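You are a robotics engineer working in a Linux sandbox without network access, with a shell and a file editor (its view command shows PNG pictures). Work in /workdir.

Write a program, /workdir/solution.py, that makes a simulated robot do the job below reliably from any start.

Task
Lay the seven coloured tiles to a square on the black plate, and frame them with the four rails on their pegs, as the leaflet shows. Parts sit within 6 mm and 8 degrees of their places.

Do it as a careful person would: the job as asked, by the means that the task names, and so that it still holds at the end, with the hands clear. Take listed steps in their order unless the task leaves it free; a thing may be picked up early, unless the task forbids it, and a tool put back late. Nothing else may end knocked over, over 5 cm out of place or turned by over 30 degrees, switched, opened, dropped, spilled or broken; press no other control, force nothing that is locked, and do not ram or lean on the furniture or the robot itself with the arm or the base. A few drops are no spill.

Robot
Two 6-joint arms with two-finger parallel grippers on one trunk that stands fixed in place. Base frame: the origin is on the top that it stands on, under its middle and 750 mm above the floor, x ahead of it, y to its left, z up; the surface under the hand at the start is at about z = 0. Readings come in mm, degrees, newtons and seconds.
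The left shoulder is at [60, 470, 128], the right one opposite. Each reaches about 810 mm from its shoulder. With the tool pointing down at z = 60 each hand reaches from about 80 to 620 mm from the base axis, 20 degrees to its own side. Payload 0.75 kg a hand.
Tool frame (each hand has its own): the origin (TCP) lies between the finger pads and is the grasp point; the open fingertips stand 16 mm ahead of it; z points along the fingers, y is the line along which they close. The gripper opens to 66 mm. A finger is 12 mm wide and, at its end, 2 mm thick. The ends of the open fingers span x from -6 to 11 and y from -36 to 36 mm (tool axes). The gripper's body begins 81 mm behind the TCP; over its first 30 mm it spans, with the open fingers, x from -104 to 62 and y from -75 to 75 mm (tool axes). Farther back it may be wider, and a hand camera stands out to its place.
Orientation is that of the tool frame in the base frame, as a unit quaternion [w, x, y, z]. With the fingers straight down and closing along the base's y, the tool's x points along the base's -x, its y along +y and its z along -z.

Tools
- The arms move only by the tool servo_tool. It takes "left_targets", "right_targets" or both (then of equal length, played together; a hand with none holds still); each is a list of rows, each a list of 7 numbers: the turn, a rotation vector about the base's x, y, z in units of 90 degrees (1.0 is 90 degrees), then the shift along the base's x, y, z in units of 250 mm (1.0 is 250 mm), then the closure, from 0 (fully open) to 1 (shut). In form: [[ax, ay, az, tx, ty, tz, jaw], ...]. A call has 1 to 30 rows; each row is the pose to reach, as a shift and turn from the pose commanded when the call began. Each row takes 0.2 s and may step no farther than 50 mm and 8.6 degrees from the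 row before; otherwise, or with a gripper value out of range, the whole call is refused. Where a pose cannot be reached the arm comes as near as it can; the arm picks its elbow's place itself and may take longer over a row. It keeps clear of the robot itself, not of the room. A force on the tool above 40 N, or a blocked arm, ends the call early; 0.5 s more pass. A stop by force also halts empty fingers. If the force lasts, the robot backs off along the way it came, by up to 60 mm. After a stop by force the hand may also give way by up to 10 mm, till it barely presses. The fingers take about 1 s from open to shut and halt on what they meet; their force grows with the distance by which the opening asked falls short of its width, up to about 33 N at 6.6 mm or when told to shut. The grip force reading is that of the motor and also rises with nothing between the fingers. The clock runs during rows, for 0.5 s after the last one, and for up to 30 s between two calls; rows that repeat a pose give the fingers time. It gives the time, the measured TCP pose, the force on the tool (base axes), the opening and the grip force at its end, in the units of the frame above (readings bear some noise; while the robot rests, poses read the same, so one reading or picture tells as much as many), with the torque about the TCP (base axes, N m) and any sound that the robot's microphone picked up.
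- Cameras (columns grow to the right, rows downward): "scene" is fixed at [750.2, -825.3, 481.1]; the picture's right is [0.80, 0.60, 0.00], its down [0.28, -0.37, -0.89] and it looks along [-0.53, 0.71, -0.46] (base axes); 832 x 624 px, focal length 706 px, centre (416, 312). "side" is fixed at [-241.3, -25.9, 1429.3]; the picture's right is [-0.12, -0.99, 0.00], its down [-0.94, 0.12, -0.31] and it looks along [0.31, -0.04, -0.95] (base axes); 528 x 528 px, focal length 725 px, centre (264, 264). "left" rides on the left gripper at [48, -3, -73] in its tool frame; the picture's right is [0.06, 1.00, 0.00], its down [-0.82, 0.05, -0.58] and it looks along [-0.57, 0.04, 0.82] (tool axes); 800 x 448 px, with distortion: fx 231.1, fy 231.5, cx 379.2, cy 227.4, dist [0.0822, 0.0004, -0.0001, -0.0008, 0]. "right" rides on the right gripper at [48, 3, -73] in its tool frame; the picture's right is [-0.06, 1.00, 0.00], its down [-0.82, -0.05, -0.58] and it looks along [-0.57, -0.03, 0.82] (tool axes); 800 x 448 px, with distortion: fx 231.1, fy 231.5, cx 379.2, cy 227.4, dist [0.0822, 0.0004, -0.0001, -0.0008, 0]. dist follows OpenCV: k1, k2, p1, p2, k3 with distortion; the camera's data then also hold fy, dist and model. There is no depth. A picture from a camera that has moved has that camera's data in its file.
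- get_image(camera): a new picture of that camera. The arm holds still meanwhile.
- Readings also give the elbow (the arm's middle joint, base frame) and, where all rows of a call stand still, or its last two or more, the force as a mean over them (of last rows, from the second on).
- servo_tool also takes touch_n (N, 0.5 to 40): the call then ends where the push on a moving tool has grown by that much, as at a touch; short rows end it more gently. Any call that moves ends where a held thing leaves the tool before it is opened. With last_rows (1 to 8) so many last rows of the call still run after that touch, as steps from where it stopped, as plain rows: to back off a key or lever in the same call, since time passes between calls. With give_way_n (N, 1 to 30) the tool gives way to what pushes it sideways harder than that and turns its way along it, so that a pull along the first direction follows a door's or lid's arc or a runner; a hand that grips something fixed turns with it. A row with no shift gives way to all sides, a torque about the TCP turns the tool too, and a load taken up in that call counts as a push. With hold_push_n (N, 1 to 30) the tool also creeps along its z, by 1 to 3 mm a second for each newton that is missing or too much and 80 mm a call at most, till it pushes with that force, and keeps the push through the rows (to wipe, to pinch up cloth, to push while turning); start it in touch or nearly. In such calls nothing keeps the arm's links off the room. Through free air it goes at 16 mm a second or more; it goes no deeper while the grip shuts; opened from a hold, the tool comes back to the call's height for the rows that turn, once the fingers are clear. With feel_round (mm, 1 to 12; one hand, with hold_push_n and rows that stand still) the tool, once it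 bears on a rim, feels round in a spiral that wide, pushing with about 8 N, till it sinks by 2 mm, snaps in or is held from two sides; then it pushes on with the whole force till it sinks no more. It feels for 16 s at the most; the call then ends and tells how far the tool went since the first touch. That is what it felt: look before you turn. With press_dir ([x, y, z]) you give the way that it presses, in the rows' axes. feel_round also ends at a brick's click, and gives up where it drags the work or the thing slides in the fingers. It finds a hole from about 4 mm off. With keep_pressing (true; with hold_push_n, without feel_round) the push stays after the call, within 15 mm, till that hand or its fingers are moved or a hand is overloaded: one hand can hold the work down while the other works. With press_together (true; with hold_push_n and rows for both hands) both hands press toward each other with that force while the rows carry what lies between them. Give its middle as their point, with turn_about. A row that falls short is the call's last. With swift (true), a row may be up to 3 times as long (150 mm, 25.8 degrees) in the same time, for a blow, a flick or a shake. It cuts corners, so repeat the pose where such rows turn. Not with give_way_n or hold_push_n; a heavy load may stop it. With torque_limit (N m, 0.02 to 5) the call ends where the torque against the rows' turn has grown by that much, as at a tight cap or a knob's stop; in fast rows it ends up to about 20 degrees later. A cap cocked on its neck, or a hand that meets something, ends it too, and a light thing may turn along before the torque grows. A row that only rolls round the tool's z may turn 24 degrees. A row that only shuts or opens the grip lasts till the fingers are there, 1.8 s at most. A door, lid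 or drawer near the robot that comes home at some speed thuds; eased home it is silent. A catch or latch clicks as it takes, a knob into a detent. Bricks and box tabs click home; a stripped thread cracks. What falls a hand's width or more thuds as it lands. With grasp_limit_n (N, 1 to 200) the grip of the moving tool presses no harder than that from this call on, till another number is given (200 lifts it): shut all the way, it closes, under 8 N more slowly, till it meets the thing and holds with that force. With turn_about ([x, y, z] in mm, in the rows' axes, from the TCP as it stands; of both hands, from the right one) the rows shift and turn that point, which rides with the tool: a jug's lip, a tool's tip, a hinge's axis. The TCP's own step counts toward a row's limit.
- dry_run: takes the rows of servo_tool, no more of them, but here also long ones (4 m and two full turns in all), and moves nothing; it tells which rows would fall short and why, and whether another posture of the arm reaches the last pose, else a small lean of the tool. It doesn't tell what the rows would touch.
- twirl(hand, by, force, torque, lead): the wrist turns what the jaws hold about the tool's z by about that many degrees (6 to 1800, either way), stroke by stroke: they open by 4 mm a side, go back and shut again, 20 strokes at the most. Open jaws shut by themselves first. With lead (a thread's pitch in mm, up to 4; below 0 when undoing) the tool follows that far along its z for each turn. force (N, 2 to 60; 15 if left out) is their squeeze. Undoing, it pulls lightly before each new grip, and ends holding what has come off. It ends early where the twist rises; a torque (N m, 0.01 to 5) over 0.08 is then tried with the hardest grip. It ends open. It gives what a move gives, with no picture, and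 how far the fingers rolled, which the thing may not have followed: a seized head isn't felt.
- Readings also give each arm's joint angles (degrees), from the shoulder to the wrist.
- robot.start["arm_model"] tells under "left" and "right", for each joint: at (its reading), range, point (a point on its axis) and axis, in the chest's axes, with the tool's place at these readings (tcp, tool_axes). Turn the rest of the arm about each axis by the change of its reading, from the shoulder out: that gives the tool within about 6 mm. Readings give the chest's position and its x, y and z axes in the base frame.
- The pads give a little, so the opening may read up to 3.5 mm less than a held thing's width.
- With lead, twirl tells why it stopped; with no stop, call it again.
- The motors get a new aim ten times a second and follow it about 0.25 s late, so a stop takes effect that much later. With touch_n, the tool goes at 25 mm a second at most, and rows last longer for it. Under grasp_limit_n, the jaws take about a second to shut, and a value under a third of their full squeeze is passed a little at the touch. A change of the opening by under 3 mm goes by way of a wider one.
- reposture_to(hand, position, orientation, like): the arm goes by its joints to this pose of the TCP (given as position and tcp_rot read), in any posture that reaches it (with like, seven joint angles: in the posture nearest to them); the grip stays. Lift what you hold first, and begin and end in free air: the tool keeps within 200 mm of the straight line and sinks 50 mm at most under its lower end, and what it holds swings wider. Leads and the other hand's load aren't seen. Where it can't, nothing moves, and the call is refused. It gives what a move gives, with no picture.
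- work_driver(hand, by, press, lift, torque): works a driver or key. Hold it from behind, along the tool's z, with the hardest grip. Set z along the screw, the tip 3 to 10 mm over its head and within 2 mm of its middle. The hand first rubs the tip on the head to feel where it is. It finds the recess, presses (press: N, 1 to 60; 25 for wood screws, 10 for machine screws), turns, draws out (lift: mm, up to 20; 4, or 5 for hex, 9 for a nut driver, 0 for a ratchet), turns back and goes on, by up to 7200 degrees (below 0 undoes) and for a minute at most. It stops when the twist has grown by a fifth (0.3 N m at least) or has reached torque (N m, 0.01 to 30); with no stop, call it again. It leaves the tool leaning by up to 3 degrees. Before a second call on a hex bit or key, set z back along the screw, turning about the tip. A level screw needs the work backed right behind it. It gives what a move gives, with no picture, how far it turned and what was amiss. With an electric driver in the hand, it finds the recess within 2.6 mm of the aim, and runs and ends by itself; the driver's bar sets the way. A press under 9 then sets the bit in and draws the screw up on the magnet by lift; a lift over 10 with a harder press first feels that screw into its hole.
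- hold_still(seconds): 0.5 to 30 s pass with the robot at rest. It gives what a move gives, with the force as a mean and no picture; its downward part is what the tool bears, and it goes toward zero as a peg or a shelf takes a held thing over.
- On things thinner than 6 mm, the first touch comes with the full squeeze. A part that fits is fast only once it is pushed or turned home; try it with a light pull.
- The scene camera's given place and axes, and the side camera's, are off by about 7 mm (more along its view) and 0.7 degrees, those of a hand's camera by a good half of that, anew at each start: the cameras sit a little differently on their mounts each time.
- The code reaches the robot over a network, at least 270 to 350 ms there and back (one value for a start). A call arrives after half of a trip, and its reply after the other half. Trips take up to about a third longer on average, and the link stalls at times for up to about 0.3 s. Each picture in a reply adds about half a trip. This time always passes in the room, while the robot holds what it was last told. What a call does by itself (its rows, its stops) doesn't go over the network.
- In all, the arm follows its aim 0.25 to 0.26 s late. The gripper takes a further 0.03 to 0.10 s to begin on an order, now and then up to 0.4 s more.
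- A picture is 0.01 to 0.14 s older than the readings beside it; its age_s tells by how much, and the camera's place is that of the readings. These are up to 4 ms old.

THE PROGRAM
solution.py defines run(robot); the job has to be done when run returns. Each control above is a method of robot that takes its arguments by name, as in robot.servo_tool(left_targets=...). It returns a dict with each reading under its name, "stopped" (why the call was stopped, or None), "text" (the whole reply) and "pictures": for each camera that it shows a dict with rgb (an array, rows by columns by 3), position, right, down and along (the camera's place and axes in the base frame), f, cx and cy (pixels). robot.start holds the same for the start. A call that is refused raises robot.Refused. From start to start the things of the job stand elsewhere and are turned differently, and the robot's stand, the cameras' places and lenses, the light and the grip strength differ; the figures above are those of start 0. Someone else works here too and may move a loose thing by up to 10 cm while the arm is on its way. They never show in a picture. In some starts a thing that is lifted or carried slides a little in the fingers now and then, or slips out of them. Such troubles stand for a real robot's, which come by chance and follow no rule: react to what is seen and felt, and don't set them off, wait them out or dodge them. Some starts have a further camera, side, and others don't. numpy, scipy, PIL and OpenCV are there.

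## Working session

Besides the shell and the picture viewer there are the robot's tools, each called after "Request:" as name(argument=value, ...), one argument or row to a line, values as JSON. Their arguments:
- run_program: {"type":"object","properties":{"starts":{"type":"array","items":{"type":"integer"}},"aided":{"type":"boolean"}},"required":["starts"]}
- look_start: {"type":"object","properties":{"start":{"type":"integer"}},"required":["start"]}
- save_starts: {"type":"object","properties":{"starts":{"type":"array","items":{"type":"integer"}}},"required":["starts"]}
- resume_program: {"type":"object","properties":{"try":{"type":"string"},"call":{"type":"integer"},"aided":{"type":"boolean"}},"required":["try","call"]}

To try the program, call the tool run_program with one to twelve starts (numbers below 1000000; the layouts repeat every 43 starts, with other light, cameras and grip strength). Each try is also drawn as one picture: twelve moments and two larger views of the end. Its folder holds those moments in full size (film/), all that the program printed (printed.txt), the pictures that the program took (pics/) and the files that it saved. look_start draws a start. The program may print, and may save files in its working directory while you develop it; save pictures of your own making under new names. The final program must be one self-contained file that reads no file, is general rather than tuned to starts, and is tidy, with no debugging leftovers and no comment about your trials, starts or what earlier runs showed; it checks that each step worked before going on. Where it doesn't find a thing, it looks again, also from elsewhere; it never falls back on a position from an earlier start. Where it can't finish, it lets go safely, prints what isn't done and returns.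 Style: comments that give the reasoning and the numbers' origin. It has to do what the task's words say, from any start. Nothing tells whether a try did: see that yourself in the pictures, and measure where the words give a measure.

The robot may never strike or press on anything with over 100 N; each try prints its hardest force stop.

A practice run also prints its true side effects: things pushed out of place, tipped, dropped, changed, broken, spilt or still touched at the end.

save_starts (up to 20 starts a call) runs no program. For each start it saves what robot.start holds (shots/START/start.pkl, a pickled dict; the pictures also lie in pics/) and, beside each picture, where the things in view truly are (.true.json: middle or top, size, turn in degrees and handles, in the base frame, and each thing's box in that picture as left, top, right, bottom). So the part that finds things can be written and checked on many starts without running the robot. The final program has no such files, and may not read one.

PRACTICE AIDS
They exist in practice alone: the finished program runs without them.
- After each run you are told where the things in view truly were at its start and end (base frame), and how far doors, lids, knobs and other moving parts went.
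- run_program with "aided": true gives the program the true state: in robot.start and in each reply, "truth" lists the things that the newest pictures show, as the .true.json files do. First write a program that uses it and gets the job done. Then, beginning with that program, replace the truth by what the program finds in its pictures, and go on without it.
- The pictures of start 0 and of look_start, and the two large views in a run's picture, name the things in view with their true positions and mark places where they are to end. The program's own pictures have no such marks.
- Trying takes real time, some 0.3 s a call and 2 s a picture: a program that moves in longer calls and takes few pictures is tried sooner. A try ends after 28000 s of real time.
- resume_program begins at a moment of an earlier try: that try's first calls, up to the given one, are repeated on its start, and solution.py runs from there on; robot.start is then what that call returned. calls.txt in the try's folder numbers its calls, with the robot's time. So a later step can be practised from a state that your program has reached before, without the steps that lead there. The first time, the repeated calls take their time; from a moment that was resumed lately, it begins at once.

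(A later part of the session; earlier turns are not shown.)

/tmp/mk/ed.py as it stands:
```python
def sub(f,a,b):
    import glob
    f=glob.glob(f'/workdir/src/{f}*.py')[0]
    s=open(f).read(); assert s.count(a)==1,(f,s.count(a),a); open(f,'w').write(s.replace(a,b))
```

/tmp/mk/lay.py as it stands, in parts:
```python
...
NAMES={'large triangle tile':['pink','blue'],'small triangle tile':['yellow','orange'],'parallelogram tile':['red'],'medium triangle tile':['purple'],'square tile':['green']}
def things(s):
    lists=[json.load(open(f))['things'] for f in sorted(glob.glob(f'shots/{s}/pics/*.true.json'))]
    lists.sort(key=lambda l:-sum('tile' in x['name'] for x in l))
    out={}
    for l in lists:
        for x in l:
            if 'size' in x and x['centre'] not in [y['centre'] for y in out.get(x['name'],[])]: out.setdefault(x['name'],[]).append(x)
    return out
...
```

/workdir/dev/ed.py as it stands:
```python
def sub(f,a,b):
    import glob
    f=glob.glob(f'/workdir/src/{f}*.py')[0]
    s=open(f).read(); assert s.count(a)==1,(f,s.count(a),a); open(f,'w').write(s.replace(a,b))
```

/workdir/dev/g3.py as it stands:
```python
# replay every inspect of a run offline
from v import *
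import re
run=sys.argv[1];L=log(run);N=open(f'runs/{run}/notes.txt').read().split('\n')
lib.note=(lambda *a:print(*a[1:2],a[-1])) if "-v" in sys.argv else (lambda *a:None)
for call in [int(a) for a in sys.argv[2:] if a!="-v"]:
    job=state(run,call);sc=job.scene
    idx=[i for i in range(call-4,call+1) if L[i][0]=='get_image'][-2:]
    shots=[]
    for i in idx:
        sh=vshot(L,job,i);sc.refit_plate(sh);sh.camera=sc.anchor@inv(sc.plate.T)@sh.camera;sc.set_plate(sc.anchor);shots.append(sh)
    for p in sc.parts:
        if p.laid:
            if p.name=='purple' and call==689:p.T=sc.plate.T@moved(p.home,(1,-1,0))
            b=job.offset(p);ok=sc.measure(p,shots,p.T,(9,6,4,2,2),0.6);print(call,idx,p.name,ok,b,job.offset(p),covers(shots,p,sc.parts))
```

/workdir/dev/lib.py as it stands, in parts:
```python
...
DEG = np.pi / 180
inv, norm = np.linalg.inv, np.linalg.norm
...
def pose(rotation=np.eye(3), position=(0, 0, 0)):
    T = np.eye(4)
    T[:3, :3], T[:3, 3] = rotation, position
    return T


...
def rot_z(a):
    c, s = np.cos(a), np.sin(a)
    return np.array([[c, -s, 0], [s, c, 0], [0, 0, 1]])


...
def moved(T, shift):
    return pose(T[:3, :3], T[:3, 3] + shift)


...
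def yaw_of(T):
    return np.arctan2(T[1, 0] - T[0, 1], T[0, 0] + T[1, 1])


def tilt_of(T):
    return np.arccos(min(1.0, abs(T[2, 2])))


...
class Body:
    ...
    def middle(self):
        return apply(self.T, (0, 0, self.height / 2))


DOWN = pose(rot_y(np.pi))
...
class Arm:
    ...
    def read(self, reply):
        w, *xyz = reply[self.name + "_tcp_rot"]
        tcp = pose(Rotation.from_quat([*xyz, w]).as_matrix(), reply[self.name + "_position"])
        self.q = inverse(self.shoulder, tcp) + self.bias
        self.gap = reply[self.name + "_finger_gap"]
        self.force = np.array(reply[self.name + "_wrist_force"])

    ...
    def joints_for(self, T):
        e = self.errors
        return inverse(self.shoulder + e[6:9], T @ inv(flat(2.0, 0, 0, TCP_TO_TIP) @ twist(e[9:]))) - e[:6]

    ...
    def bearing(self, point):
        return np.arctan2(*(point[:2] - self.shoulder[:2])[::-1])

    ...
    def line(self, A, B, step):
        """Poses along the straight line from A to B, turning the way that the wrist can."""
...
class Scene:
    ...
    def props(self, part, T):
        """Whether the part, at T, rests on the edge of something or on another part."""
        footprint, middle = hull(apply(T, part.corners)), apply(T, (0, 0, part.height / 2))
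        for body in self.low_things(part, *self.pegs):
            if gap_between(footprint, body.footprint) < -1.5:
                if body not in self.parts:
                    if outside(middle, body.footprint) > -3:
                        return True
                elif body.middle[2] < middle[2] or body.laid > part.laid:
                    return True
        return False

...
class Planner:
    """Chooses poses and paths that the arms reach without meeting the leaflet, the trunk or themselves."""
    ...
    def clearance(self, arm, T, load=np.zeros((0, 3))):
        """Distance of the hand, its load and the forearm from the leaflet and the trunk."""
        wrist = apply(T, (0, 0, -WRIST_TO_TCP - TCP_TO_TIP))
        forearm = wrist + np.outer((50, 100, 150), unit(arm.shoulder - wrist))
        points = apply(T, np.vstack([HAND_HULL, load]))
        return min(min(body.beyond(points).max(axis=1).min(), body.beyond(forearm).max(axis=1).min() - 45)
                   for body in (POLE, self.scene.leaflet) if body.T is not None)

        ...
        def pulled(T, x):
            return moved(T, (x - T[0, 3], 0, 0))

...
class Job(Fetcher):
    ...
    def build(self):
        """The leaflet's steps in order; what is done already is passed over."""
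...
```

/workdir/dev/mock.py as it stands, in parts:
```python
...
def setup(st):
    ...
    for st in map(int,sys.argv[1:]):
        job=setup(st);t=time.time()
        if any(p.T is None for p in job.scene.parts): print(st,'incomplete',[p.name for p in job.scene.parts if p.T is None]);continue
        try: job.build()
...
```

```bash
cd /workdir && python3 - <<'E'
import sys;sys.path.insert(0,'dev')
from ed import sub
sub('p6','elif body.middle[2] < middle[2] or body.laid > part.laid:','elif body.middle[2] < middle[2] or body.laid and (body.is_rail or not part.laid):')
s=open('dev/lay.py').read()
s=s.replace("def things(s):\n","def things(s):\n")
s=open('dev/mock.py').read()
s=s.replace("        job=setup(st);t=time.time()\n","        try: job=setup(st)\n        except KeyError as e: print(st,'no truth',e);continue\n        t=time.time()\n")
open('dev/mock.py','w').write(s)
E
./build.sh dev/x5.py; python3 dev/g3.py 021_start36 689 -v | grep purple; (timeout 560 python3 dev/mock.py $(seq 3 22) > /tmp/m1.txt 2>&1 &) ; timeout 560 python3 dev/mock.py $(seq 23 42) > /tmp/m2.txt 2>&1; sleep 5; cat /tmp/m1.txt /tmp/m2.txt
```

```text
purple [0.18 0.39 0.4  0.53]
689 [686, 689] purple False [ 1. -1.  0.  0.] [ 1. -1.  0.  0.] True
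3 37s rail:r rail:r orange:l->[252,155 c0] pink:l blue:l yellow:r(c2.8 g7.6 r16.5 foot459 pole116)->[152,92 c0] yellow:l orange:l red:r purple:l green:l(c0.0 g3.1 r8.4 foot449 pole92)->[278,168 c0] green:l rail:r(c0.0 g3.1 r20.0 foot401 pole421) rail:r
4 32s rail:l(c0.0 g3.1 r3.1 foot641 pole292) rail:r pink:l blue:l yellow:r->[190,55 c0] yellow:l orange:l red:r purple:l green:l rail:r->[202,55 c0] rail:l rail:l(c3.7 g1.0 r6.4 foot426 pole102)->[202,68 c0] rail:l
5 no truth 'frame plate'
6 26s rail:r(c0.0 g4.1 r14.6 foot444 pole399) rail:r pink:l(c4.2 g0.0 r8.4 foot163 pole433) blue:l yellow:l orange:l red:r purple:l green:l rail:r->[202,80 c0] rail:l rail:r
7 28s rail:r(c0.0 g4.1 r20.0 foot386 pole363) rail:r pink:l blue:l yellow:l orange:l(c4.5 g7.6 r9.6 foot550 pole684)->[190,80 c0] orange:l red:r purple:l green:l rail:r->[202,55 c0] rail:l rail:r
8 24s rail:r rail:r pink:l blue:l yellow:r purple:l->[240,118 c0] orange:l red:r(c6.6 g0.0 r8.4 foot162 pole352) purple:l green:l rail:r rail:r
9 26s rail:r rail:r pink:l blue:l(c0.4 g3.1 r8.4 foot417 pole507)->[215,180 c0] blue:l yellow:r->[140,92 c1] yellow:l orange:l red:r purple:l green:l rail:r(c0.8 g3.1 r20.0 foot456 pole429) TROUBLE no clear way for the right hand
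10 25s rail:r rail:r pink:l blue:l->[165,-82 c0] blue:r yellow:l orange:l red:r purple:l green:l rail:r rail:r
11 27s rail:r(c0.0 g4.1 r9.5 foot386 pole363) rail:r pink:l blue:l yellow:r->[190,55 c0] yellow:l orange:l red:r purple:l green:l rail:r->[202,55 c0] rail:l rail:r(c0.0 g4.1 r20.0 foot496 pole537)
12 22s rail:r rail:r pink:l->[128,80 c0] pink:r blue:l->[128,80 c0] blue:r yellow:l orange:l red:r purple:l green:r rail:r rail:r
13 15s rail:r rail:r pink:l->[228,68 c0] pink:r blue:l->[228,68 c0] blue:r yellow:l(c3.8 g2.0 r8.4 foot450 pole129)->[265,55 c0] yellow:l orange:l red:r(c5.9 g0.3 r8.4 foot147 pole381) purple:l green:l rail:r rail:r(c4.4 g0.0 r7.7 foot310 pole558)
14 15s rail:l rail:r pink:l blue:l yellow:r->[202,55 c0] yellow:l orange:l red:r purple:l green:l rail:r->[202,55 c0] rail:l rail:r(c3.5 g5.1 r20.0 foot502 pole563)
15 11s rail:r rail:r pink:l blue:l->[190,-70 c0] blue:r yellow:r!!other0,6 orange:l red:r purple:l green:l rail:r(c1.1 g3.5 r20.0 foot443 pole569) rail:r(c3.8 g5.1 r20.0 foot396 pole113) TROUBLE no clear way for the right hand
16 18s rail:l rail:r pink:l blue:l yellow:r->[190,55 c0] yellow:l orange:l red:r purple:l green:l rail:r->[202,55 c0] rail:l rail:r
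17 no truth 'frame plate'
18 19s rail:r rail:r pink:l blue:l yellow:r->[190,55 c0] yellow:l orange:l red:r purple:l green:l rail:r->[202,55 c0] rail:l rail:r(c0.0 g0.0 r1.3 foot498 pole394)->[207,-20 c4] rail:r
19 23s rail:r(c0.0 g4.1 r20.0 foot416 pole357) rail:r pink:l(c0.1 g3.1 r8.4 foot167 pole320)->[328,230 c0] pink:l blue:l yellow:l orange:l red:r purple:l rail:r->[302,-58 c0] green:r->[178,68 c0] green:l rail:l rail:r
20 17s rail:r rail:r pink:l blue:l yellow:l orange:l red:r purple:l green:l rail:r->[202,55 c0] rail:l rail:r
21 19s rail:l rail:r pink:l(c1.0 g3.1 r8.4 foot142 pole453)->[190,105 c0] pink:l blue:l yellow:r->[190,42 c0] yellow:l orange:l red:r->[190,55 c0] red:l purple:l green:l rail:l(c0.0 g4.1 r20.0 foot641 pole399) rail:r
23 20s rail:r rail:r!!other7,-2 pink:l blue:l yellow:r->[202,68 c0] yellow:l orange:l red:r purple:l green:l rail:r(c0.1 g5.1 r20.0 foot464 pole505) rail:r
24 25s rail:l rail:r pink:l blue:l yellow:l orange:l red:r purple:l green:l rail:r->[181,-30 c4] rail:l rail:r
25 18s rail:r rail:r pink:l(c4.2 g0.0 r8.4 foot181 pole329) blue:l yellow:r->[140,80 c0] yellow:l orange:l red:r purple:l green:l rail:r(c0.6 g3.1 r20.0 foot471 pole571) rail:r(c3.2 g0.0 r20.0 foot487 pole440)
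26 33s rail:r(c0.0 g4.1 r20.0 foot386 pole363) rail:r pink:l(c4.7 g0.0 r8.4 foot176 pole387) blue:l yellow:l orange:l(c3.1 g3.1 r8.4 foot546 pole669)->[190,42 c0] orange:l red:r purple:l green:l rail:r->[202,42 c0] rail:l rail:l->[202,68 c0] rail:l
27 32s rail:r rail:r pink:l blue:l->[178,18 c0] blue:r yellow:r->[190,55 c0] yellow:l orange:l red:r purple:l green:l rail:r->[202,55 c0] rail:l rail:r(c2.0 g5.1 r20.0 foot500 pole574)
28 21s rail:r rail:r pink:l blue:l yellow:r->[140,80 c0] yellow:l orange:l red:r(c6.4 g0.3 r8.4 foot171 pole303) purple:l green:l rail:r(c0.0 g3.1 r20.0 foot388 pole419) rail:r
29 33s rail:l rail:r pink:l blue:l yellow:r->[202,55 c0] yellow:l orange:l(c0.0 g4.5 r6.5 foot243 pole364)->[190,80 c0] orange:l red:r purple:l green:l rail:r->[202,55 c0] rail:l rail:r
30 26s rail:l(c0.0 g4.1 r20.0 foot634 pole373) rail:r pink:l(c4.4 g0.0 r8.4 foot157 pole365) blue:l yellow:l orange:l red:r->[190,55 c0] red:l purple:l green:l rail:r->[190,68 c0] rail:l rail:r(c0.7 g3.5 r20.0 foot516 pole486)
31 21s rail:r(c0.0 g4.1 r20.0 foot410 pole437) rail:r pink:l blue:l yellow:r->[190,68 c0] yellow:l orange:l red:r(c3.4 g0.3 r8.4 foot315 pole173) purple:l green:l rail:l(c4.0 g3.1 r20.0 foot459 pole115) rail:r
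32 19s rail:r rail:r pink:l blue:l->[190,-70 c0] blue:r yellow:l orange:l red:r purple:l green:l rail:r rail:r
33 19s rail:l rail:r pink:l blue:l(c3.4 g0.0 r8.4 foot480 pole631) yellow:r->[190,55 c0] yellow:l orange:l red:r purple:l green:l rail:r->[202,55 c0] rail:l rail:r
34 no truth 'frame plate'
35 18s rail:r rail:r pink:l blue:l yellow:r->[202,68 c0] yellow:l purple:l->[290,168 c0] orange:l red:r purple:l green:l rail:r->[202,55 c0] rail:l rail:r(c0.5 g4.1 r20.0 foot479 pole554)
36 19s rail:r(c0.0 g4.1 r20.0 foot319 pole325) rail:r pink:l blue:l yellow:r->[202,55 c0] yellow:l orange:l red:l purple:l green:l rail:r->[202,55 c0] rail:l rail:r
37 12s rail:r rail:r pink:l blue:l->[190,18 c0] blue:r yellow:l orange:l red:r purple:l green:l rail:r rail:r(c1.5 g5.1 r20.0 foot159 pole315)
38 17s rail:r(c0.0 g4.1 r20.0 foot355 pole273) rail:r pink:l blue:l yellow:l orange:l red:r purple:l green:l rail:r->[202,55 c0] rail:l rail:r
39 14s rail:r rail:r pink:l blue:l yellow:r->[140,80 c0] yellow:l orange:l(c0.0 g3.1 r8.4 foot498 pole593)->[252,155 c0] orange:l red:r purple:l green:l rail:r(c0.0 g3.1 r20.0 foot413 pole527) rail:r
40 20s rail:r rail:r pink:l blue:l yellow:r->[190,55 c0] yellow:l purple:l->[278,168 c0] orange:l red:r purple:l green:l rail:r->[202,55 c0] rail:l rail:r
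41 12s rail:r rail:r pink:l blue:l->[178,-58 c0] blue:r yellow:r orange:l red:r purple:l green:l rail:r(c0.9 g3.5 r20.0 foot444 pole543) rail:r(c3.7 g1.0 r20.0 foot564 pole711)
42 11s rail:l rail:r pink:l blue:l yellow:l orange:l red:r purple:l green:l rail:l rail:r
```

```bash
cd /workdir && cat > dev/m2.py <<'E'
from mock import *
lib.note=lambda *a:None;lib.keep=lambda *a:None
old=Planner.route
def route(s,arm,A,B,load):
    try: return old(s,arm,A,B,load)
    except Trouble:
        print(arm.name,'A',A[:3,3],yaw_of(A@DOWN)/DEG,tilt_of(A)/DEG,s.clearance(arm,A,load),'B',B[:3,3],yaw_of(B@DOWN)/DEG,s.clearance(arm,B,load),len(load))
        for T in arm.line(A,B,20): print(T[:3,3],round(yaw_of(T@DOWN)/DEG),round(s.clearance(arm,T,load)),round(s.clearance(arm,T)),round(norm(T[:2,3]-arm.shoulder[:2])-190),round(arm.joints_for(T)[2]/DEG))
        raise
Planner.route=route
np.set_printoptions(precision=0,suppress=True)
for st in map(int,sys.argv[1:]):
    job=setup(st)
    try: job.build()
    except Trouble as e: print(e)
    print([(n,b.T[:2,3],b.height,np.ptp(b.outline,axis=0)) for n,b in job.extra])
E
python3 dev/m2.py 9 15
```

```text
right A [271.  98.  78.] -1.4033418597069752e-14 25.000000000000018 70.65965758482689 B [  80. -108.   64.] -103.0 41.46840799959593 0
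[266.  93.  78.] 7 73 73 409 41
[261.  88.  77.] 14 79 79 403 49
[256.  82.  77.] 20 84 84 396 56
[251.  77.  77.] 27 84 84 389 60
[246.  71.  76.] 34 90 90 382 64
[241.  66.  76.] 41 87 87 375 67
[236.  60.  76.] 47 80 80 369 69
[231.  55.  75.] 54 74 74 362 71
[226.  49.  75.] 61 70 70 355 72
[221.  44.  74.] 68 79 79 348 73
[215.  39.  74.] 74 84 84 342 73
[210.  33.  74.] 81 87 87 335 74
[205.  28.  73.] 88 87 87 328 74
[200.  22.  73.] 95 86 86 322 74
[195.  17.  73.] 101 81 81 315 75
[190.  11.  72.] 108 73 73 309 75
[185.   6.  72.] 115 61 61 302 76
[180.   0.  71.] 122 42 42 296 77
[175.  -5.  71.] 128 23 23 289 78
[170. -10.  71.] 135 5 5 283 79
[165. -16.  70.] 142 -13 -13 276 81
[160. -21.  70.] 149 -11 -11 270 83
[155. -27.  70.] 156 -11 -11 263 85
[150. -32.  69.] 162 -14 -14 257 88
[145. -38.  69.] 169 -20 -20 251 90
[140. -43.  69.] 176 -30 -30 244 93
[135. -49.  68.] -177 -25 -25 238 96
[130. -54.  68.] -171 -31 -31 232 99
[125. -59.  67.] -164 -17 -17 226 102
[120. -65.  67.] -157 -2 -2 219 106
[115. -70.  67.] -150 8 8 213 109
[110. -76.  66.] -144 16 16 207 113
[105. -81.  66.] -137 18 18 201 116
[100. -87.  66.] -130 20 20 195 120
[ 95. -92.  65.] -123 19 19 189 123
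[ 90. -98.  65.] -117 21 21 184 126
[  85. -103.   64.] -110 31 31 178 129
[  80. -108.   64.] -103 41 41 172 132
no clear way for the right hand
[('colour reader', array([ 250., -425.]), 28.0, array([140., 130.]))]
right A [ 84. -75.  64.] -102.99999999999999 24.99999999999999 12.229254034910873 B [257. -74.  78.] -90.00000000000001 157.05801951646288 8
[ 87. -75.  64.] -110 8 8 206 124
[ 91. -75.  65.] -117 6 6 206 123
[ 94. -75.  65.] -124 10 10 207 122
[ 98. -75.  65.] -131 12 12 207 120
[101. -75.  66.] -138 13 13 207 119
[105. -75.  66.] -145 12 12 208 117
[108. -75.  66.] -152 8 8 208 114
[112. -75.  66.] -159 2 2 209 112
[115. -75.  67.] -165 -8 -8 209 109
[119. -75.  67.] -172 -18 -18 210 107
[122. -75.  67.] -179 -32 -32 210 104
[125. -75.  67.] 174 -31 -31 211 101
[129. -75.  68.] 167 -29 -29 211 99
[132. -75.  68.] 160 -28 -28 212 96
[136. -75.  68.] 153 -25 -25 212 93
[139. -75.  69.] 146 -24 -24 213 90
[143. -75.  69.] 139 -23 -23 214 88
[146. -75.  69.] 132 -28 -28 215 85
[150. -75.  69.] 125 -29 -29 215 83
[153. -75.  70.] 118 -9 -9 216 80
[156. -75.  70.] 111 10 10 217 78
[160. -75.  70.] 104 26 26 218 76
[163. -75.  71.] 97 40 40 219 75
[167. -75.  71.] 90 51 51 220 74
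[170. -75.  71.] 84 63 63 221 73
[174. -75.  71.] 77 73 73 222 72
[177. -75.  72.] 70 82 82 222 72
[181. -74.  72.] 63 86 86 224 72
[184. -74.  72.] 56 89 89 225 72
[188. -74.  73.] 49 93 93 226 73
[191. -74.  73.] 42 98 98 227 73
[194. -74.  73.] 35 103 103 228 75
[198. -74.  73.] 28 111 111 229 76
[201. -74.  74.] 21 101 119 230 78
[205. -74.  74.] 14 88 128 231 80
[208. -74.  74.] 7 85 137 233 82
[212. -74.  74.] 0 83 148 234 84
[215. -74.  75.] -7 83 160 235 87
[219. -74.  75.] -14 84 172 236 89
[222. -74.  75.] -21 87 167 238 92
[226. -74.  76.] -28 90 164 239 94
[229. -74.  76.] -34 94 164 240 97
[232. -74.  76.] -41 100 165 242 99
[236. -74.  76.] -48 111 166 243 101
[239. -74.  77.] -55 127 163 245 103
[243. -74.  77.] -62 143 160 246 105
[246. -74.  77.] -69 158 158 247 107
[250. -74.  78.] -76 156 156 249 109
[253. -74.  78.] -83 156 156 250 110
[257. -74.  78.] -90 157 157 252 111
no clear way for the right hand
[('colour reader', array([ 300., -475.]), 28.0, array([140., 130.]))]
```

```bash
cd /workdir && python3 - <<'E'
import sys;sys.path.insert(0,'dev')
from ed import sub
sub('p7','''        def pulled(T, x):
            return moved(T, (x - T[0, 3], 0, 0))

        def between(x, turned):
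            return pose(turned[:3, :3], (x, *(A[1:3, 3] + B[1:3, 3]) / 2))

        ways = [[B]]
        for x in (180, 240, 300, 360):
            ways += [[between(x, A), B], [between(x, B), B], [pulled(A, x), B], [pulled(B, x), B],
                     [pulled(A, x), pulled(B, x), B]]
''','''        def brought(T, x, y, swing):
            """T at another place: turned as before, or swung along with the arm, which spares the wrist."""
            place = np.array([x, y, T[2, 3]])
            return pose(rot_z(swing * (arm.bearing(place) - arm.bearing(T[:3, 3]))) @ T[:3, :3], place)

        ways = [[B]]
        for x, swing in product((180, 240, 300, 360), (0, 1)):
            out, back = (brought(T, x, T[1, 3], swing) for T in (A, B))
            ways += [[brought(T, x, (A[1, 3] + B[1, 3]) / 2, swing), B] for T in (A, B)]
            ways += [[out, B], [back, B], [out, back, B]]
''')
E
./build.sh dev/x5.py; python3 dev/m2.py 9 15 | cut -c1-200 | tail -8
python3 - <<'E'
import sys;sys.path.insert(0,'/workdir/dev')
import os;os.chdir('/workdir')
from lay import *
for s in (15,23):
    th=things(s)
    for n,l in th.items():
        for x in l:
            if 'tile' not in n or 'small' in n: print(s,n,x['centre'],x['size'],x['yaw'],x['foot_top_z'])
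ims=[cv2.imread(f'shots/{s}/pics/000_scene.png') for s in (15,23)]
cv2.imwrite('v/a.png',np.hstack(ims))
E
```

```text
[('colour reader', array([ 250., -425.]), 28.0, array([140., 130.]))]
[('colour reader', array([ 300., -475.]), 28.0, array([140., 130.]))]
15 frame rail [93.0, -36.0, 6.0] [146.0, 18.0, 12.0] 77.0 [0.0, 12.0]
15 frame rail [362.0, -262.0, 16.0] [146.0, 18.0, 12.0] -91.0 [10.0, 22.0]
15 frame rail [412.0, -263.0, 16.0] [146.0, 18.0, 12.0] -91.0 [10.0, 22.0]
15 frame rail [514.0, -314.0, 13.0] [146.0, 18.0, 12.0] -1.0 [0.0, 27.0]
15 small triangle tile [240.0, -361.0, 3.0] [49.0, 44.0, 5.0] -96.0 [0.0, 5.0]
15 small triangle tile [301.0, 260.0, 3.0] [44.0, 49.0, 5.0] -78.0 [0.0, 5.0]
15 frame plate [330.0, -25.0, 11.0] [200.0, 200.0, 22.0] -90.0 [0.0, 22.0]
15 tangram leaflet [595.0, -40.0, 133.0] [420.0, 193.0, 265.0] -90.0 [0.0, 265.0]
15 rail board [387.0, -262.0, 5.0] [190.0, 200.0, 10.0] -91.0 [0.0, 10.0]
15 colour reader [300.0, -475.0, 14.0] [140.0, 130.0, 28.0] -90.0 [0.0, 28.0]
23 frame rail [241.0, -322.0, 6.0] [146.0, 18.0, 12.0] -178.0 [0.0, 12.0]
23 frame rail [423.0, -308.0, 15.0] [146.0, 18.0, 12.0] -166.0 [0.0, 31.0]
23 frame rail [492.0, -224.0, 16.0] [146.0, 18.0, 12.0] -2.0 [0.0, 32.0]
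23 frame rail [207.0, -139.0, 6.0] [146.0, 18.0, 12.0] 28.0 [0.0, 12.0]
23 small triangle tile [125.0, -262.0, 5.0] [49.0, 44.0, 5.0] 64.0 [-1.0, 11.0]
23 small triangle tile [109.0, 130.0, 3.0] [44.0, 49.0, 5.0] 178.0 [0.0, 5.0]
23 frame plate [330.0, 25.0, 11.0] [200.0, 200.0, 22.0] -90.0 [0.0, 22.0]
23 rail board [390.0, -210.0, 5.0] [190.0, 200.0, 10.0] -90.0 [0.0, 10.0]
23 tangram leaflet [595.0, 10.0, 133.0] [420.0, 193.0, 265.0] -90.0 [0.0, 265.0]
23 colour reader [300.0, -425.0, 14.0] [140.0, 130.0, 28.0] -90.0 [0.0, 28.0]
```

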